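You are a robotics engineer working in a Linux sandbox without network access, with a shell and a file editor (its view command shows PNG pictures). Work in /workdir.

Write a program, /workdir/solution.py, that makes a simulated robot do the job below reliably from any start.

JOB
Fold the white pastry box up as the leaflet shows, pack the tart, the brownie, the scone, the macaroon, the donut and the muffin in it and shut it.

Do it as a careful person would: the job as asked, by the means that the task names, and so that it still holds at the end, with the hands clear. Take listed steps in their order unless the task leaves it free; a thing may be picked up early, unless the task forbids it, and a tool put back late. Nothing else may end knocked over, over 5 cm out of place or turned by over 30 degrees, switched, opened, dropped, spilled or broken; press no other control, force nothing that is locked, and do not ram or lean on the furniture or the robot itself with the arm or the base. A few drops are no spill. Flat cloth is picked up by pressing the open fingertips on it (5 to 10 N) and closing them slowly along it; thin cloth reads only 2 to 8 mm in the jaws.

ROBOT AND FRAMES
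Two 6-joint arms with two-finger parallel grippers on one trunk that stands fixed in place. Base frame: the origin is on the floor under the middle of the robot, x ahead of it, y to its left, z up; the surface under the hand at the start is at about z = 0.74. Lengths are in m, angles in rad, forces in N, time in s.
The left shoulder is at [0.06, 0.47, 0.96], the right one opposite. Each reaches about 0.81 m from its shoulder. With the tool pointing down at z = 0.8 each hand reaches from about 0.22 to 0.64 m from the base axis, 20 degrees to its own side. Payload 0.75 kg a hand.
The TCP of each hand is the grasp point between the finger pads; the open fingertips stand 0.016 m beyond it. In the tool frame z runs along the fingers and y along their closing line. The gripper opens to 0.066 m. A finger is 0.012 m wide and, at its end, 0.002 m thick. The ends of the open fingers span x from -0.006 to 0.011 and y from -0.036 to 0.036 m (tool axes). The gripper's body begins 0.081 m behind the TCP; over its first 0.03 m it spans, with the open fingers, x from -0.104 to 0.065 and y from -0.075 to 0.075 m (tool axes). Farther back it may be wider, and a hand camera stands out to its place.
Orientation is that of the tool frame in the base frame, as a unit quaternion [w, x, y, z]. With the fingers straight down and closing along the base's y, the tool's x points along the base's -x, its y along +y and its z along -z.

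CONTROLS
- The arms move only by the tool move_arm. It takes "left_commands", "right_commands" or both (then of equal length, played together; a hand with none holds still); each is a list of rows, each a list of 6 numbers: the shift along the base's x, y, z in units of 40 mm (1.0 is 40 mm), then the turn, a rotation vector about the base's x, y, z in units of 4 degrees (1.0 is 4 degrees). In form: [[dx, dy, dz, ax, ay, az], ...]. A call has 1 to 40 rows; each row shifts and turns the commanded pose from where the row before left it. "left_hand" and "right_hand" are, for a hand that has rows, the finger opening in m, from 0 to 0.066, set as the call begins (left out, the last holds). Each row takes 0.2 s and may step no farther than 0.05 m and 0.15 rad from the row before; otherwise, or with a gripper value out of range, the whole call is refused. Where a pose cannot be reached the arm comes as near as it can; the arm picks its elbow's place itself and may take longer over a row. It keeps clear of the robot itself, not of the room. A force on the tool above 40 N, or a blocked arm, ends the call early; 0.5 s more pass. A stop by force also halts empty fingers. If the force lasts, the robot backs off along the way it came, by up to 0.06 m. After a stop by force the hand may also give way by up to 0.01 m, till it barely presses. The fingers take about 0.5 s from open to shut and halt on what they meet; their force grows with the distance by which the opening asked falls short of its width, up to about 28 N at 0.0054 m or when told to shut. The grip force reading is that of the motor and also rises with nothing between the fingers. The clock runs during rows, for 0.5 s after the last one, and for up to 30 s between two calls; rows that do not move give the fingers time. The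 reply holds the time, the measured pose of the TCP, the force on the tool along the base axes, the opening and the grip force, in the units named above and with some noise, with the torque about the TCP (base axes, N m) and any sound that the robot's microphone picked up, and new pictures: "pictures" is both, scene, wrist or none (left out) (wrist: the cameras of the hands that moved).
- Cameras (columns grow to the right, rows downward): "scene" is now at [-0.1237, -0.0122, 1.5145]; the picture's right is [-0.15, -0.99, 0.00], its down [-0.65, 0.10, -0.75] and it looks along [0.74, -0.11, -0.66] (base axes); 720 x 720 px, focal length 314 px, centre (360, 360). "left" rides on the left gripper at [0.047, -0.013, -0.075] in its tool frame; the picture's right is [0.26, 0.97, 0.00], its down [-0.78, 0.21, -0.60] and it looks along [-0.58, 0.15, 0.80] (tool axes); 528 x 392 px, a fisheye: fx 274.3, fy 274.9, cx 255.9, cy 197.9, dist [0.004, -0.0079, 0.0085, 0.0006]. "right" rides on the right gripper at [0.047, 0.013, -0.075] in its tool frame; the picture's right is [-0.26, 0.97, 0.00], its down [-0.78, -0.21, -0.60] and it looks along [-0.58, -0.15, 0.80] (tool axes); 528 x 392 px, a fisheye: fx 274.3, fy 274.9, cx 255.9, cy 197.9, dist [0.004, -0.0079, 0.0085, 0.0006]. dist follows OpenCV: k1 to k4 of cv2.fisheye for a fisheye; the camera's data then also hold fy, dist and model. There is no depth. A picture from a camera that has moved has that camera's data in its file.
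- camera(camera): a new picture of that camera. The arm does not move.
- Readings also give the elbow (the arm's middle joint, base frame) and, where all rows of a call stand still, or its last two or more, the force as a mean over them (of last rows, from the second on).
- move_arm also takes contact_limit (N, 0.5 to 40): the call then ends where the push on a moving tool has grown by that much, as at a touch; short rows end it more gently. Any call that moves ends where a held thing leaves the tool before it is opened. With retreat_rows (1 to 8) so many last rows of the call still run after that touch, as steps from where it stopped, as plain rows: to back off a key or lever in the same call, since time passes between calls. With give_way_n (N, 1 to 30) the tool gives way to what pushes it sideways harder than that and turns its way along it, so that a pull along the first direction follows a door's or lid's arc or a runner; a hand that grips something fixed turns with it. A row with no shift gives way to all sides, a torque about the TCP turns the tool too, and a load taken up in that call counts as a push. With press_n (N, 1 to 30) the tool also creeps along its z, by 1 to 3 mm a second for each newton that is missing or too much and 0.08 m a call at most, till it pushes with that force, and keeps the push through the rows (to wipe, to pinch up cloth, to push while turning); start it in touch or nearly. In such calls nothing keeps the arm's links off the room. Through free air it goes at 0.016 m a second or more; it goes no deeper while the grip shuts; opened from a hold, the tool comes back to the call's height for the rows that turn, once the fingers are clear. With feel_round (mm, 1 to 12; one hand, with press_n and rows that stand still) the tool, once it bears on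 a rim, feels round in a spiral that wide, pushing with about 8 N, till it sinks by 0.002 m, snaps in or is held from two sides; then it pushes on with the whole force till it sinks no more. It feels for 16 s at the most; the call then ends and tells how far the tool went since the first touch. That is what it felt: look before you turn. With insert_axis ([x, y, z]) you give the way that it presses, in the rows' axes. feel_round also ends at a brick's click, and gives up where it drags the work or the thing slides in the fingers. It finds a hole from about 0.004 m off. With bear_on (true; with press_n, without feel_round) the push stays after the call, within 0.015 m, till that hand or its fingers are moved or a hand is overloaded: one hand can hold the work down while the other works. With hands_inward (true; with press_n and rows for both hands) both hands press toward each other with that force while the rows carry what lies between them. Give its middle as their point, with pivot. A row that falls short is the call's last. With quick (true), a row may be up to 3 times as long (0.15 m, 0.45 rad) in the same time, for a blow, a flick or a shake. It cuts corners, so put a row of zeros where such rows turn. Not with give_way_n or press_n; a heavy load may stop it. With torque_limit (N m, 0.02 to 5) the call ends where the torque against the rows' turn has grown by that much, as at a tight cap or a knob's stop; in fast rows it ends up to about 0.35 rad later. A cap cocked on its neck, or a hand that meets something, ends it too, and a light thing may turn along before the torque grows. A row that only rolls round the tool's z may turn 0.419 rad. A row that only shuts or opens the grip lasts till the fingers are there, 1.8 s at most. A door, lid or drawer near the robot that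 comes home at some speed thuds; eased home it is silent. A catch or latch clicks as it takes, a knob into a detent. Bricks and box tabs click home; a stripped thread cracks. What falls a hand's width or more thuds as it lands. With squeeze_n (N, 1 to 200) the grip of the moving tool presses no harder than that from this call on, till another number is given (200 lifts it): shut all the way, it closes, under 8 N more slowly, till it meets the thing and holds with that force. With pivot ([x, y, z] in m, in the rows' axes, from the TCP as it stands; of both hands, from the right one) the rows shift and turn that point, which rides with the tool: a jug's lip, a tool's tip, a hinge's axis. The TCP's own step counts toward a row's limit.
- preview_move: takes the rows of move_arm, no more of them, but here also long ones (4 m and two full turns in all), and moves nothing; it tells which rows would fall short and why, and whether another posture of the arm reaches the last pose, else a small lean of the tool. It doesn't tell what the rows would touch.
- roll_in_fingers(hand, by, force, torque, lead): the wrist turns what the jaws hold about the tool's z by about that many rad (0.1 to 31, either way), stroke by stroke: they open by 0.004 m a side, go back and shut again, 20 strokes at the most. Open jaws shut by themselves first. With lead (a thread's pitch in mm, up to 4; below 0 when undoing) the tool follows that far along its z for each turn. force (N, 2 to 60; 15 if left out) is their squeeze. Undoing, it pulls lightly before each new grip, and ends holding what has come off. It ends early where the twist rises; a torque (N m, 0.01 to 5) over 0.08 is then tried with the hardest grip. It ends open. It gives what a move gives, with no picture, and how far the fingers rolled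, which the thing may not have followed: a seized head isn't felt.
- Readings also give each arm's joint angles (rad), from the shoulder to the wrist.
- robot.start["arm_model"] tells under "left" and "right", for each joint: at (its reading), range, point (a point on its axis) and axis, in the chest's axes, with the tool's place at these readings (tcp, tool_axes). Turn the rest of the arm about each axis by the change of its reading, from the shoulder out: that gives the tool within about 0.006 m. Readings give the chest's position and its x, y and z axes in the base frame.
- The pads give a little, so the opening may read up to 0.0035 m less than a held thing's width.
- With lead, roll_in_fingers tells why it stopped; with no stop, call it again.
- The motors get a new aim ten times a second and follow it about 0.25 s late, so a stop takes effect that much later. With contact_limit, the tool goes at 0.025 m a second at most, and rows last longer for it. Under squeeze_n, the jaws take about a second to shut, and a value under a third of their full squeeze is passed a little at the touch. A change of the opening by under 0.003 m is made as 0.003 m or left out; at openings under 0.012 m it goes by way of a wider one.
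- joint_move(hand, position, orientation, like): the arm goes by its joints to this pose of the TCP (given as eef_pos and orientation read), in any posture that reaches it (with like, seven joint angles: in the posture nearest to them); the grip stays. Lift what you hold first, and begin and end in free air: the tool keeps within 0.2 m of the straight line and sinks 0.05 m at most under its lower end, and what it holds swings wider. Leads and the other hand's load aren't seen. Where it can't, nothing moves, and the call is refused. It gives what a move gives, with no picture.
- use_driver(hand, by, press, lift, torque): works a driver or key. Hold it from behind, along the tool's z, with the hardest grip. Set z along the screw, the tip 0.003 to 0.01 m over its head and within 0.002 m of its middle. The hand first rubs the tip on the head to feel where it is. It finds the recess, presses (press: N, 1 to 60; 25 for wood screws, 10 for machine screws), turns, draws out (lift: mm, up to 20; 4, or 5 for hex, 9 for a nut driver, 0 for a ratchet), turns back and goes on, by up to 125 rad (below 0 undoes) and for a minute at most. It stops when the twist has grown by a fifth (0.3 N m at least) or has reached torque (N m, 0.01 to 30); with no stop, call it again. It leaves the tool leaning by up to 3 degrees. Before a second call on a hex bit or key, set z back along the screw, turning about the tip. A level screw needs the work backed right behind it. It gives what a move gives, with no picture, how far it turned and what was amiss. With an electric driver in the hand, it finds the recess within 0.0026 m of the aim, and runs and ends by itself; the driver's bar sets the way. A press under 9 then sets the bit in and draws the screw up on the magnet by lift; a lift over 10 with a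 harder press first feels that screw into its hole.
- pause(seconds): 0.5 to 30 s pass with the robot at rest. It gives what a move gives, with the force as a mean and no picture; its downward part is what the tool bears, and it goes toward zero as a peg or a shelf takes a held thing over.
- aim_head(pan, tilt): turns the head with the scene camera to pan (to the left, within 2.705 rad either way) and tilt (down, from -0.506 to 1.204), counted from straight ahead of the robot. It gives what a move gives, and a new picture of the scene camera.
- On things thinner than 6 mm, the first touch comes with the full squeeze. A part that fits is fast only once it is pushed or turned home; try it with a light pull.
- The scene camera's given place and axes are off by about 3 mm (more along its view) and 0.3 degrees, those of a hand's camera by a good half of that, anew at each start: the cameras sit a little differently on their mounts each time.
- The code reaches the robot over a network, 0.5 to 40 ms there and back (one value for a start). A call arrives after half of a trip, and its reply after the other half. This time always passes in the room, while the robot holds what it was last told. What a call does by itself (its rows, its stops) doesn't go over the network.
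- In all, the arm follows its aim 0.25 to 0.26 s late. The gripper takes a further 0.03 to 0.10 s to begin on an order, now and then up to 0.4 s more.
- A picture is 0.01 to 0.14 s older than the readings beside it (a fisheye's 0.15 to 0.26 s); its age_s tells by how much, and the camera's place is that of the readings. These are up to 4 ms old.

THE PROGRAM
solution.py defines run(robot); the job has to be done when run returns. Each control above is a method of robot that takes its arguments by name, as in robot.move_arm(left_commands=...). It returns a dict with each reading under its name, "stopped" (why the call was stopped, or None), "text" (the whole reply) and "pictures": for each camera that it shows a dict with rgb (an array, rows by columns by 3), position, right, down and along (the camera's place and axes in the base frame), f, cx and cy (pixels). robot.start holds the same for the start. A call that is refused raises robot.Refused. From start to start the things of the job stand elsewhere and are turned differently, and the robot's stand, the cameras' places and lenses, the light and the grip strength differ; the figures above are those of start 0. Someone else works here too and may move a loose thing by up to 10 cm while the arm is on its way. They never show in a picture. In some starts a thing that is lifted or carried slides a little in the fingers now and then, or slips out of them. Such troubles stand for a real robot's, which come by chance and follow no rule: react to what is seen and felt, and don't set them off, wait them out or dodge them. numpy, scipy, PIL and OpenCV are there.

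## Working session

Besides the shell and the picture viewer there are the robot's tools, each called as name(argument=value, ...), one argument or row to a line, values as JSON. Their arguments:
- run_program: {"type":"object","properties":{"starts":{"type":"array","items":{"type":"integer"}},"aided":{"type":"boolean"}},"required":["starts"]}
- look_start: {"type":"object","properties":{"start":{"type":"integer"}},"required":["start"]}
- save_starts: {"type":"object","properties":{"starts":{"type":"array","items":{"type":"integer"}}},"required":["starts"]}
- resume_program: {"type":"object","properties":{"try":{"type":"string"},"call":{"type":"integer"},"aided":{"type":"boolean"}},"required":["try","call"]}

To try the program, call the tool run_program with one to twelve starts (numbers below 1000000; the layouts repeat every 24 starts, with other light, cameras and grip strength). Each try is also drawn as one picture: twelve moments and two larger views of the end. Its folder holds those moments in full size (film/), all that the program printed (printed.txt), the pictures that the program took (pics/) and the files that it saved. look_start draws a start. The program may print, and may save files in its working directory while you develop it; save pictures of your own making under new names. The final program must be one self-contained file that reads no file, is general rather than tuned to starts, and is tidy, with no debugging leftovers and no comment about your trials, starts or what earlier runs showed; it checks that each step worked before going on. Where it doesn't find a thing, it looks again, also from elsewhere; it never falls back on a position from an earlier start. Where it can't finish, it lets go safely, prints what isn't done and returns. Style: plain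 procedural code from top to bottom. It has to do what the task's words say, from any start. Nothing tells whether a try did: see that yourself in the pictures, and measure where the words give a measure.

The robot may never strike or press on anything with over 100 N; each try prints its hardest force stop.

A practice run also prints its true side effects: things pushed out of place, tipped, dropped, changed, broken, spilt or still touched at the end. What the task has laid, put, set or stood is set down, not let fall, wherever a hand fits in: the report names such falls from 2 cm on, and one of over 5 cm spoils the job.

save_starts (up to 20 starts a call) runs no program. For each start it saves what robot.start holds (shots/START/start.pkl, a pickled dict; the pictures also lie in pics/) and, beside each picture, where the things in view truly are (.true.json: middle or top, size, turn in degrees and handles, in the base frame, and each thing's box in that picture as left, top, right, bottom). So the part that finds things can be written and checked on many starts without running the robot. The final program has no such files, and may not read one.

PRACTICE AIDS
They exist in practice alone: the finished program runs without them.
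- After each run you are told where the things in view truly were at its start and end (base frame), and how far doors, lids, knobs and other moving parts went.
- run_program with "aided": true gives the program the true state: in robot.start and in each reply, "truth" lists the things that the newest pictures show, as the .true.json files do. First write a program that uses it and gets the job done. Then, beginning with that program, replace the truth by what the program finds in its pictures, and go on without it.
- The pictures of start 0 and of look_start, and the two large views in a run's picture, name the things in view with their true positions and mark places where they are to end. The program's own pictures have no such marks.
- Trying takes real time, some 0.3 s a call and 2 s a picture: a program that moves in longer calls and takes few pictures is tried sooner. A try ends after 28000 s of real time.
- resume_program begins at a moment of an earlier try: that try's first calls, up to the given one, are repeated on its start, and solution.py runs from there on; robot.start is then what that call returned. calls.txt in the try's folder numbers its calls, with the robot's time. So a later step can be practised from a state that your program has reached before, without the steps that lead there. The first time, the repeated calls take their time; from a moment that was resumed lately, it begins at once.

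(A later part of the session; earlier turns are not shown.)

```bash
cd /workdir && ls && wc -l dev/*.py
```

```text
an_cal.py
an_id.py
an_k.py
an_k2.py
an_k3.py
blank_mosaic.npy
cam.py
dev
fing.py
fit0.py
g1.py
last.sh
mk.sh
mke.sh
montage.py
pics
runs
shots
solution.py
st.sh
start0
t_vis.py
top.py
true_pose.pkl
truthfit.py
wv.sh
    49 dev/base.py
   120 dev/dbg.py
    15 dev/e1.py
    39 dev/e10.py
    32 dev/e11.py
    62 dev/e12.py
    35 dev/e13.py
    18 dev/e14.py
    18 dev/e15.py
    21 dev/e16.py
    16 dev/e2.py
    29 dev/e3.py
    19 dev/e4.py
    25 dev/e5.py
    21 dev/e6.py
    39 dev/e7.py
    16 dev/e8.py
    30 dev/e9.py
    27 dev/kin.py
   186 dev/p1_core.py
   346 dev/p2_model.py
   166 dev/p3_move.py
   127 dev/p4_plan.py
    98 dev/p5_hold.py
   195 dev/p6_fold.py
     1 dev/state.py
  1750 total
```

```bash
cd /workdir && cat dev/p1_core.py dev/p2_model.py
```

```text
"""Fold the white pastry box, pack the six pastries and shut the lid."""
from itertools import product

import cv2
import numpy as np
from scipy.ndimage import map_coordinates
from scipy.optimize import least_squares
from scipy.spatial.transform import Rotation

HANDS = ('left', 'right')
TABLE = 0.74
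CARD = 0.0015
UP = np.array([0.0, 0.0, 1.0])

state = {}


class GiveUp(Exception):
    """A step cannot be finished; the text says which."""


# ---------------------------------------------------------------- geometry

def turn(axis, degrees):
    axis = np.asarray(axis, float)
    return Rotation.from_rotvec(axis / np.linalg.norm(axis) * np.radians(degrees)).as_matrix()


def about_z(a):
    c, s = np.cos(a), np.sin(a)
    return np.array([[c, -s, 0.0], [s, c, 0.0], [0.0, 0.0, 1.0]])


def about_y(a):
    c, s = np.cos(a), np.sin(a)
    return np.array([[c, 0.0, s], [0.0, 1.0, 0.0], [-s, 0.0, c]])


def rotvec(matrix):
    return Rotation.from_matrix(matrix).as_rotvec()


def from_rotvec(vector):
    return Rotation.from_rotvec(vector).as_matrix()


def unit(v):
    v = np.asarray(v, float)
    return v / np.maximum(np.linalg.norm(v, axis=-1, keepdims=True), 1e-12)


def wrap(angle):
    return (angle + np.pi) % (2 * np.pi) - np.pi


# ---------------------------------------------------------------- arm kinematics

SHOULDER = {'left': np.array([0.06, 0.47, 0.96]), 'right': np.array([0.06, -0.47, 0.96])}
JOINT_SIGN = {'left': np.array([-1, 1, 1, -1, 1, -1]), 'right': np.ones(6)}
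UPPER_ARM, ELBOW_BEND, FOREARM, WRIST_TO_TCP = 0.30594, 0.1974, 0.3, 0.1998
JOINT_LOW = np.array([-3.0, -1.78, 0.2, -3.0, -1.8, -3.0])
JOINT_HIGH = np.array([3.0, 1.17, 3.05, 3.0, 2.15, 3.0])


def chain(hand, q):
    """Tool position and axes, and a point on and the direction of each joint's axis."""
    waist = about_z(q[0])
    shoulder = SHOULDER[hand]
    elbow = shoulder + UPPER_ARM * (waist @ about_y(q[1] + ELBOW_BEND))[:, 2]
    forearm = waist @ about_y(q[1] + q[2])
    wrist = elbow + FOREARM * forearm[:, 2]
    rolled = forearm @ about_z(q[3])
    tool = rolled @ about_y(q[4]) @ about_z(q[5])
    points = np.array([shoulder, shoulder, elbow, wrist, wrist, wrist])
    axes = np.array([waist[:, 2], waist[:, 1], waist[:, 1], forearm[:, 2], rolled[:, 1], tool[:, 2]])
    return wrist + WRIST_TO_TCP * tool[:, 2], tool, points, axes


def forward(hand, q):
    return chain(hand, q)[:2]


def jacobian(hand, q):
    tcp, _, points, axes = chain(hand, q)
    return np.vstack([np.cross(axes, tcp - points).T, axes.T])


def inverse(hand, tcp, tool, near=None):
    """Joint angles for a pose; the wrist is bent the way that lies nearest to `near`."""
    w = tcp - WRIST_TO_TCP * tool[:, 2] - SHOULDER[hand]
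    d = min(np.linalg.norm(w), UPPER_ARM + FOREARM - 1e-5)
    lean = np.arctan2(np.hypot(w[0], w[1]), w[2])
    a = np.arccos((UPPER_ARM ** 2 + d * d - FOREARM ** 2) / (2 * UPPER_ARM * d))
    b = np.arccos((FOREARM ** 2 + d * d - UPPER_ARM ** 2) / (2 * FOREARM * d))
    waist, shoulder = np.arctan2(w[1], w[0]), lean - a - ELBOW_BEND
    m = (about_z(waist) @ about_y(lean + b)).T @ tool
    q = np.array([waist, shoulder, lean + b - shoulder, np.arctan2(m[1, 2], m[0, 2]),
                  np.arccos(np.clip(m[2, 2], -1, 1)), np.arctan2(m[2, 1], -m[2, 0])])
    if near is None:
        return q
    options = [near + wrap(x - near) for x in (q, q + [0, 0, 0, np.pi, -2 * q[4], np.pi])]
    return min(options, key=lambda x: np.abs(x - near).sum())


def gravity_torque(hand, q):
    _, tool, points, axes = chain(hand, q)
    shoulder, elbow, wrist = points[0], points[2], points[3]
    weights = ((7.8, 0.4 * shoulder + 0.6 * elbow, 2), (2.9, 0.6 * elbow + 0.4 * wrist, 3),
               (4.9, 0.15 * elbow + 0.85 * wrist, 4), (7.8, wrist + 0.1 * tool[:, 2], 6))
    torque = np.zeros(6)
    for weight, centre, joints in weights:
        arm = centre - points[:joints]
        torque[:joints] += weight * (arm[:, 0] * axes[:joints, 1] - arm[:, 1] * axes[:joints, 0])
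    return torque


def read_joints(reply, hand):
    w, x, y, z = reply[hand + '_orientation']
    near = np.array(reply[hand + '_joint angles'])[[0, 1, 3, 4, 5, 6]] * JOINT_SIGN[hand]
    return inverse(hand, np.array(reply[hand + '_eef_pos']), Rotation.from_quat([x, y, z, w]).as_matrix(), near)


# ---------------------------------------------------------------- cameras

def make_view(reply, camera):
    picture = reply['pictures'][camera]
    view = {'camera': camera, 'rgb': picture['rgb'].astype(np.float32),
            'focal': np.array([picture['f'], picture.get('fy', picture['f'])]),
            'centre': np.array([picture['cx'], picture['cy']]),
            'dist': picture.get('dist'),
            'pos': np.array(picture['position']),
            'axes': np.array([picture['right'], picture['down'], picture['along']]),
            'joints': {hand: read_joints(reply, hand) for hand in HANDS},
            'opening': {hand: reply[hand + '_grip_width'] for hand in HANDS}}
    view['given'] = (view['pos'], view['axes'])
    return view


def to_pixels(view, points):
    c = (np.asarray(points) - view['pos']) @ view['axes'].T
    if view['dist'] is None:
        return view['centre'] + view['focal'] * c[..., :2] / np.maximum(c[..., 2:], 1e-3)
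    r = np.maximum(np.hypot(c[..., 0], c[..., 1]), 1e-9)
    t = np.minimum(np.arctan2(r, c[..., 2]), 1.6)
    k = view['dist']
    bent = t * (1 + t ** 2 * (k[0] + t ** 2 * (k[1] + t ** 2 * (k[2] + t ** 2 * k[3]))))
    return view['centre'] + view['focal'] * c[..., :2] * (bent / r)[..., None]


def to_rays(view, pixels):
    n = (np.asarray(pixels, float) - view['centre']) / view['focal']
    if view['dist'] is None:
        return unit(np.concatenate([n, np.ones_like(n[..., :1])], -1)) @ view['axes']
    bent = np.maximum(np.linalg.norm(n, axis=-1, keepdims=True), 1e-9)
    k, t = view['dist'], bent
    for _ in range(6):
        t = bent / (1 + t ** 2 * (k[0] + t ** 2 * (k[1] + t ** 2 * (k[2] + t ** 2 * k[3]))))
    return np.concatenate([n / bent * np.sin(t), np.cos(t)], -1) @ view['axes']


def on_level(view, pixels, z):
    rays = to_rays(view, pixels)
    return view['pos'] + rays * (z - view['pos'][2]) / np.minimum(rays[..., 2:], -1e-3)


def sample(image, pixels, order=1):
    return map_coordinates(image, [pixels[..., 1], pixels[..., 0]], order=order)


def picture_normals(view, points, along, outward):
    """Pixels of edge points, and unit normals of the edges in the picture that point outward."""
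    pixels = to_pixels(view, points)
    normals = unit(to_pixels(view, points + 0.0005 * along) - pixels)[:, ::-1] * [1, -1]
    side = ((to_pixels(view, points + 0.0005 * outward) - pixels) * normals).sum(1)
    return pixels, normals * np.where(side < 0, -1, 1)[:, None]


def peak(scores, offsets):
    """Place and height of the highest score of each row, and whether it lies inside the row."""
    best = scores.argmax(1)
    k = np.clip(best, 1, scores.shape[1] - 2)
    rows = np.arange(len(k))
    before, here, after = scores[rows, k - 1], scores[rows, k], scores[rows, k + 1]
    bend = np.minimum(before - 2 * here + after, -1e-6)
    return offsets[k] + np.clip(0.5 * (before - after) / bend, -1, 1) * (offsets[1] - offsets[0]), here, best == k

# ---------------------------------------------------------------- the box
# Box frame: origin in the middle of the floor, +y toward the lid, z up from the table.
# A panel: parent, a point on its crease, the way it reaches from there, its outline when flat.

SIDE_X, EAR_Y, END_Y, WALL = 0.101, 0.102, 0.1045, 0.052
LID_X, LID_START, LID_END = 0.0975, 0.1565, 0.3585


def rectangle(half_width, y0, y1):
    return [(-half_width, y0), (half_width, y0), (half_width, y1), (-half_width, y1)]


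def build_panels():
    panels = {
        'floor': (None, (0, 0), (0, 1), rectangle(SIDE_X, -END_Y, END_Y)),
        'front': ('floor', (0, -END_Y), (0, -1), rectangle(0.1015, -END_Y, -0.1565)),
        'top': ('front', (0, -0.1565), (0, -1), rectangle(0.0995, -0.1565, -0.1612)),
        'inner': ('top', (0, -0.1612), (0, -1), rectangle(0.099, -0.1612, -0.2105)),
        'back': ('floor', (0, END_Y), (0, 1), rectangle(0.1015, END_Y, LID_START)),
        'lid': ('back', (0, LID_START), (0, 1), rectangle(LID_X, LID_START, LID_END)),
        'flap': ('lid', (0, LID_END), (0, 1), [(-0.095, LID_END), (0.095, LID_END), (0.081, 0.4025), (-0.081, 0.4025)]),
    }
    for s, tag in ((-1, '-'), (1, '+')):
        shapes = {
            'side': ('floor', (SIDE_X, 0), (1, 0), [(SIDE_X, -EAR_Y), (0.153, -EAR_Y), (0.153, EAR_Y), (SIDE_X, EAR_Y)]),
            'front ear': ('side' + tag, (0.127, -EAR_Y), (0, -1),
                          [(0.103, -EAR_Y), (0.153, -EAR_Y), (0.153, -0.14), (0.142, -0.16), (0.103, -0.16)]),
            'back ear': ('side' + tag, (0.127, EAR_Y), (0, 1),
                         [(0.103, EAR_Y), (0.153, EAR_Y), (0.153, 0.138), (0.142, 0.1585), (0.103, 0.1585)]),
            'wing': ('lid', (LID_X, 0.258), (1, 0),
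                     [(LID_X, 0.162), (LID_X, 0.353), (0.1405, 0.337), (0.1405, 0.21), (0.125, 0.182), (0.11, 0.167)]),
        }
        for name, (parent, crease, reach, outline) in shapes.items():
            panels[name + tag] = (parent, (s * crease[0], crease[1]), (s * reach[0], reach[1]),
                                  [(s * x, y) for x, y in outline])
    return panels


PANELS = build_panels()
HINGES = [name for name in PANELS if name != 'floor']


def inside_outline(outline, points):
    """Whether flat points lie in a convex outline."""
    a = np.array(outline)
    edge = np.roll(a, -1, 0) - a
    rel = points[..., None, :] - a
    cross = edge[:, 0] * rel[..., 1] - edge[:, 1] * rel[..., 0]
    return (cross >= 0).all(-1) | (cross <= 0).all(-1)


def build_marks(spacing=0.006):
    """Points along the panels' outlines: panel, place, direction, outward normal, and the panel
    that lies beyond the point on the flat blank, if there is one."""
    marks = []
    for name, (parent, crease, reach, outline) in PANELS.items():
        corners = np.array(outline)
        for a, b in zip(corners, np.roll(corners, -1, 0)):
            length = np.linalg.norm(b - a)
            along = (b - a) / length
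            normal = np.array([along[1], -along[0]])
            normal *= np.sign(normal @ (a - corners.mean(0)))
            for d in np.arange(0.004, length - 0.003, spacing):
                p = a + along * d
                beyond = [n for n in PANELS if n != name and inside_outline(PANELS[n][3], p + normal * 0.004)]
                marks.append((name, p, along, normal, beyond[0] if beyond else ''))
    return {key: np.array([m[i] for m in marks]) for i, key in enumerate(('panel', 'at', 'along', 'out', 'beyond'))}


MARKS = build_marks()


def panel_frames(box, angles):
    """Rotation and shift of each panel, from the flat blank to the base frame."""
    frames = {'floor': (about_z(box[2]), np.array([box[0], box[1], TABLE + CARD / 2]))}
    for name, angle in zip(HINGES, angles):
        parent, crease, reach, _ = PANELS[name]
        axis, pivot = np.array([reach[1], -reach[0], 0.0]), np.array([crease[0], crease[1], 0.0])
        k = np.array([[0, 0, axis[1]], [0, 0, -axis[0]], [-axis[1], axis[0], 0.0]])
        fold = np.eye(3) + np.sin(angle) * k + (1 - np.cos(angle)) * k @ k
        rotation, shift = frames[parent]
        frames[name] = (rotation @ fold, shift + rotation @ (pivot - fold @ pivot))
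    return frames


def place_marks(frames, chosen, key='at'):
    placed = np.zeros((len(chosen), 3))
    names = MARKS['panel'][chosen]
    for name in set(names):
        rotation, shift = frames[name]
        mine = names == name
        placed[mine] = MARKS[key][chosen[mine]] @ rotation[:, :2].T + (shift if key == 'at' else 0)
    return placed


# ---------------------------------------------------------------- what is known, and how well
# One vector holds the arms' joint offsets and camera tilts, the scene camera's error,
# the box's pose, its crease angles, and the chance error of the picture at hand.

ARM = {'left': np.arange(0, 14), 'right': np.arange(14, 28)}
SCENE, BOX, CHANCE = np.arange(28, 34), np.arange(34, 37), np.arange(37, 43)
CREASE = {name: 43 + i for i, name in enumerate(HINGES)}
CREASES = np.array(list(CREASE.values()))


def start_estimate():
    spread = np.full(43 + len(HINGES), 0.002)
    for hand in HANDS:
        spread[ARM[hand]] = [0.02, 0.015, 0.015, 0.05, 0.05, 0.05] + [0.004] * 3 + [0.0015] * 3 + [0.001, 0.002]
    spread[SCENE] = [0.004] * 3 + [0.006] * 3
    state['x'], state['cov'] = np.zeros(len(spread)), np.diag(spread ** 2)


def loosen(indices, spread):
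    state['cov'][indices, indices] += np.square(spread)


def reset(indices, value, spread):
    state['x'][indices] = value
    state['cov'][indices, :] = 0
    state['cov'][:, indices] = 0
    state['cov'][indices, indices] = np.square(spread)


def joint_error(hand, q, x):
    error = x[ARM[hand]][:6].copy()
    error[1:3] += x[ARM[hand]][12:14] * (gravity_torque(hand, q)[1:3] - [6.0, 3.5])
    return error


def true_pose(hand, q, x=None):
    x = state['x'] if x is None else x
    tcp, tool = forward(hand, q + joint_error(hand, q, x))
    return tcp + x[ARM[hand]][9:12], tool


def joints_for(hand, tcp, tool, near):
    x = state['x']
    q = inverse(hand, tcp - x[ARM[hand]][9:12], tool, near)
    return q - joint_error(hand, q, x)


def place_camera(view, x):
    """Put the view's camera where the estimate x has it."""
    camera = view['camera']
    if camera == 'scene':
        pos, axes = view['given'][0] + x[SCENE[:3]], view['given'][1] @ from_rotvec(x[SCENE[3:]]).T
    else:
        tcp, tool = true_pose(camera, view['joints'][camera], x)
        mount_pos, mount_axes = state['mount'][camera]
        pos, axes = tcp + tool @ mount_pos, mount_axes @ from_rotvec(x[ARM[camera]][6:9]).T @ tool.T
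    view['pos'], view['axes'] = pos + x[CHANCE[:3]], axes @ from_rotvec(x[CHANCE[3:]]).T


def finger_edges(opening):
    """Points on the outline of the two fingertips in the tool frame, with direction and outward side."""
    points, along, outward = [], [], []
    for s in (1, -1):
        near, far = np.array([0.0093, s * (opening / 2 - 0.0002), 0.016]), np.array([-0.0009, s * (opening / 2 - 0.0002), 0.016])
        edges = ((near, far, (0, 0, 1), 0.25, 0.75), (near, near + [0.0046, s * 0.0181, -0.03], (1, s, 0), 0.1, 0.7),
                 (far, far + [-0.0106, s * 0.0028, -0.03], (-1, -s, 0), 0.1, 0.7))
        for a, b, side, first, last in edges:
            for t in np.linspace(first, last, 9):
                points.append(a + t * (b - a))
                along.append(unit(b - a))
                outward.append(side)
    return np.array(points), np.array(along), np.array(outward, float)


def find_mount(view):
    """The hand camera's pose in the tool frame, from where it sees its own open fingertips."""
    hand = view['camera']
    tcp, tool = forward(hand, view['joints'][hand])
    nominal = tool.T @ (view['given'][0] - tcp)
    local = dict(view, pos=nominal, axes=view['given'][1] @ tool)
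    grey = cv2.GaussianBlur(np.sqrt(view['rgb'].mean(2)), (0, 0), 0.7)
    points, along, outward = finger_edges(view['opening'][hand])
    shift = np.zeros(3)
    for reach in (14, 9, 5, 3, 2):
        local['pos'] = nominal + shift
        pixels, normals = picture_normals(local, points, along, outward)
        offsets = np.arange(-reach, reach + 0.1, 0.5)
        line = pixels[:, None] + offsets[:, None] * normals[:, None]
        offset, height, good = peak(sample(grey, line + normals[:, None]) - sample(grey, line - normals[:, None]), offsets)
        good &= height > 1
        seen = pixels + offset[:, None] * normals

        def misfit(s):
            local['pos'] = nominal + s
            return np.r_[((to_pixels(local, points) - seen) * normals).sum(1)[good], s / 0.004]

        shift = least_squares(misfit, shift, loss='cauchy', f_scale=max(0.5, reach / 5), x_scale=0.001).x
    return nominal + shift, local['axes']


def prepare(view):
    """Filtered pictures: card against wood, plain brightness, and where no dark thing is near."""
    if 'card' not in view:
        logs = np.log(view['rgb'] + 8)
        blur = 0.6 if view['camera'] == 'scene' else 0.9
        grey = view['rgb'].mean(2)
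        view['card'] = cv2.GaussianBlur(view['rgb'][..., 2] - 0.6 * view['rgb'][..., 0], (0, 0), blur)
        view['grey'] = cv2.GaussianBlur(logs.mean(2), (0, 0), blur)
        view['level'] = np.percentile(grey, 90)
        view['card'] *= 200 / view['level']
        light = (cv2.GaussianBlur(grey, (0, 0), 1) > 0.4 * view['level']).astype(np.uint8)
        view['clear'] = cv2.erode(light, np.ones((3, 3) if view['camera'] == 'scene' else (7, 7)),
                                  borderType=cv2.BORDER_CONSTANT, borderValue=0)
    return view


def hidden_by_box(view, frames, points, margin=0.004):
    """Whether a panel lies between the camera and each point."""
    hidden = np.zeros(len(points), bool)
    back = view['pos'] - points
    length = np.linalg.norm(back, axis=1)
    for name, (rotation, shift) in frames.items():
        start, way = (points - shift) @ rotation, back @ rotation
        t = -start[:, 2] / np.where(np.abs(way[:, 2]) < 1e-9, 1e-9, way[:, 2])
        hidden |= (t * length > margin) & (t < 1) & inside_outline(PANELS[name][3], start[:, :2] + t[:, None] * way[:, :2])
    return hidden


def measure_marks(view, x, reach):
    """Look for the box's edges and creases within `reach` pixels of where x puts them."""
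    place_camera(view, x)
    frames = panel_frames(x[BOX], x[CREASES])
    everything = np.arange(len(MARKS['panel']))
    points = place_marks(frames, everything)
    along, out = place_marks(frames, everything, 'along'), place_marks(frames, everything, 'out')
    pixels, normals = picture_normals(view, points, along, out)
    rays = unit(points - view['pos'])
    usable = (rays @ view['axes'][2] > 0.3) & ~hidden_by_box(view, frames, points)
    past = points + 3 * rays * 0.1 + 0.008 * (out - rays * (out * rays).sum(1, keepdims=True))
    over_card = hidden_by_box(view, frames, past, 0.0)
    child = np.array([n != '' and PANELS[n][0] == p for p, n in zip(MARKS['panel'], MARKS['beyond'])])
    bend = np.array([abs(x[CREASE[n]]) if c else 9.0 for c, n in zip(child, MARKS['beyond'])])
    valley = child & (bend < 0.1) & ~np.isin(MARKS['beyond'], ('top', 'inner', 'front'))
    outline = ~over_card
    offsets = np.arange(-reach, reach + 0.1, 0.5)
    line = pixels[:, None] + offsets[:, None] * normals[:, None]
    n = normals[:, None]
    step = sample(view['card'], line - n) - sample(view['card'], line + n)
    width = np.clip(0.005 * view['focal'][0] / np.linalg.norm(points - view['pos'], axis=1), 2, 8)[:, None, None]
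    dip = np.minimum(sample(view['grey'], line - width * n), sample(view['grey'], line + width * n)) - sample(view['grey'], line)
    scores = np.where(outline[:, None], step / 8, dip / 0.012) * sample(view['clear'], line, 0)
    offset, height, good = peak(scores, offsets)
    wanted = usable & (sample(view['clear'], pixels, 0) > 0) & (outline | (valley & (reach <= 5)))
    chosen = np.flatnonzero(wanted & good & (height > 1))
    seen = (pixels + offset[:, None] * normals)[chosen]
    return chosen, seen, normals[chosen], np.where(outline, 1.0, 2.0)[chosen], wanted


def fit_view(view, reaches=(8, 5, 3, 2), first=None):
    """Refine the estimate with one picture. Returns which marks were wanted and which were met."""
    prepare(view)
    scene = view['camera'] == 'scene'
    reset(CHANCE, 0, [0.0005] * 3 + [0.001] * 3 if scene else [0.0006] * 3 + [0.002] * 3)
    prior, information = state['x'].copy(), np.linalg.inv(state['cov'])
    x = prior.copy() if first is None else first.copy()
    free = [i for i in CREASES if state['cov'][i, i] > 0.01 ** 2]
    active = np.r_[SCENE if scene else ARM[view['camera']], BOX, CHANCE, free].astype(int)
    for reach in reaches:
        chosen, seen, normals, noise, wanted = measure_marks(view, x, reach)

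        def misfit(y):
            place_camera(view, y)
            pixels = to_pixels(view, place_marks(panel_frames(y[BOX], y[CREASES]), chosen))
            return ((pixels - seen) * normals).sum(1) / noise

        residual = misfit(x)
        slope = np.zeros((len(chosen), len(x)))
        for i in active:
            y = x.copy()
            y[i] += 1e-5
            slope[:, i] = (misfit(y) - residual) / 1e-5
        change = np.zeros(len(x))
        for scale in (max(0.7, reach / 2), max(0.7, reach / 3), max(0.6, reach / 5), max(0.5, reach / 6)):
            weight = 1 / (1 + ((residual + slope @ change) / scale) ** 2) / 2.0 ** 2
            total = information + slope.T @ (slope * weight[:, None])
            change = np.linalg.solve(total, information @ (prior - x) - slope.T @ (weight * residual))
        x = x + change
    met = np.zeros(len(wanted), bool)
    met[chosen[np.abs(misfit(x)) < 1.2]] = True
    place_camera(view, x)
    view['fit'] = (x, np.linalg.inv(total))
    view['wanted'], view['met'] = wanted, met
    return met.sum(), met.sum() / max(wanted.sum(), 1)


def accept(view):
    state['x'], state['cov'] = view['fit'][0].copy(), view['fit'][1].copy()
    state['x'][CHANCE] = 0


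def edge_field(view, blur):
    """Gradient of the card picture, blurred, with strong edges capped and dark things left out."""
    card = prepare(view)['card']
    gradient = np.stack([cv2.Sobel(card, cv2.CV_32F, 1, 0), cv2.Sobel(card, cv2.CV_32F, 0, 1)], -1) / 8
    size = np.linalg.norm(gradient, axis=-1, keepdims=True)
    gradient *= view['clear'][..., None] * np.clip(size - 2, 0, 6) / np.maximum(size, 1e-6) / 6
    return cv2.GaussianBlur(gradient, (0, 0), blur)


def rough_aim(view):
    """Turn a hand camera's view until the blank's outline meets the picture's edges."""
    x = state['x'].copy()
    x[CHANCE] = 0
    place_camera(view, x)
    frames = panel_frames(x[BOX], x[CREASES])
    rim = np.flatnonzero(MARKS['beyond'] == '')
    points = place_marks(frames, rim)
    _, normals = picture_normals(view, points, place_marks(frames, rim, 'along'), place_marks(frames, rim, 'out'))
    field = edge_field(view, 3.5)
    steps = np.radians(np.arange(-9, 9.1, 1.2))
    turns = np.stack(np.meshgrid(steps, steps, steps[1::2]), -1).reshape(-1, 3) @ view['axes']
    pixels = to_pixels(view, view['pos'] + np.einsum('kji,nj->kni', from_rotvec(turns), points - view['pos']))
    score = -(sample(field[..., 0], pixels, 0) * normals[:, 0] + sample(field[..., 1], pixels, 0) * normals[:, 1]).sum(1)
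    x[CHANCE[3:]] = turns[score.argmax()]
    return x


def find_blank(view):
    """Search the whole table for the flat blank's outline; returns its pose and the match's score."""
    cell, low = 0.005, np.array([-0.35, -0.9])
    grid = np.stack(np.meshgrid(np.arange(300), np.arange(400), indexing='ij'), -1) * cell + low
    points = np.dstack([grid, np.full(grid.shape[:2], TABLE)])
    pixels = to_pixels(view, points)
    ahead = (points - view['pos']) @ view['axes'][2] > 0.05
    prepare(view)
    field = edge_field({'card': sample(view['card'], pixels), 'clear': sample(view['clear'], pixels, 0) * ahead}, 1.0)
    rim = MARKS['beyond'] == ''
    best = (-np.inf, None)
    for yaw in np.radians(np.arange(-180, 180, 2.0)):
        rotation = about_z(yaw)[:2, :2]
        cells, normals = np.round(MARKS['at'][rim] @ rotation.T / cell).astype(int), MARKS['out'][rim] @ rotation.T
        score = np.zeros((120, 220), np.float32)
        for (i, j), (nx, ny) in zip(cells[::2] + 90, normals[::2].astype(np.float32)):
            window = field[i:i + 120, j:j + 220]
            score -= window[..., 1] * nx + window[..., 0] * ny
        i, j = np.unravel_index(score.argmax(), score.shape)
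        if score[i, j] > best[0]:
            best = (score[i, j], np.r_[grid[i + 90, j + 90], yaw])
    return best[1], best[0]
```

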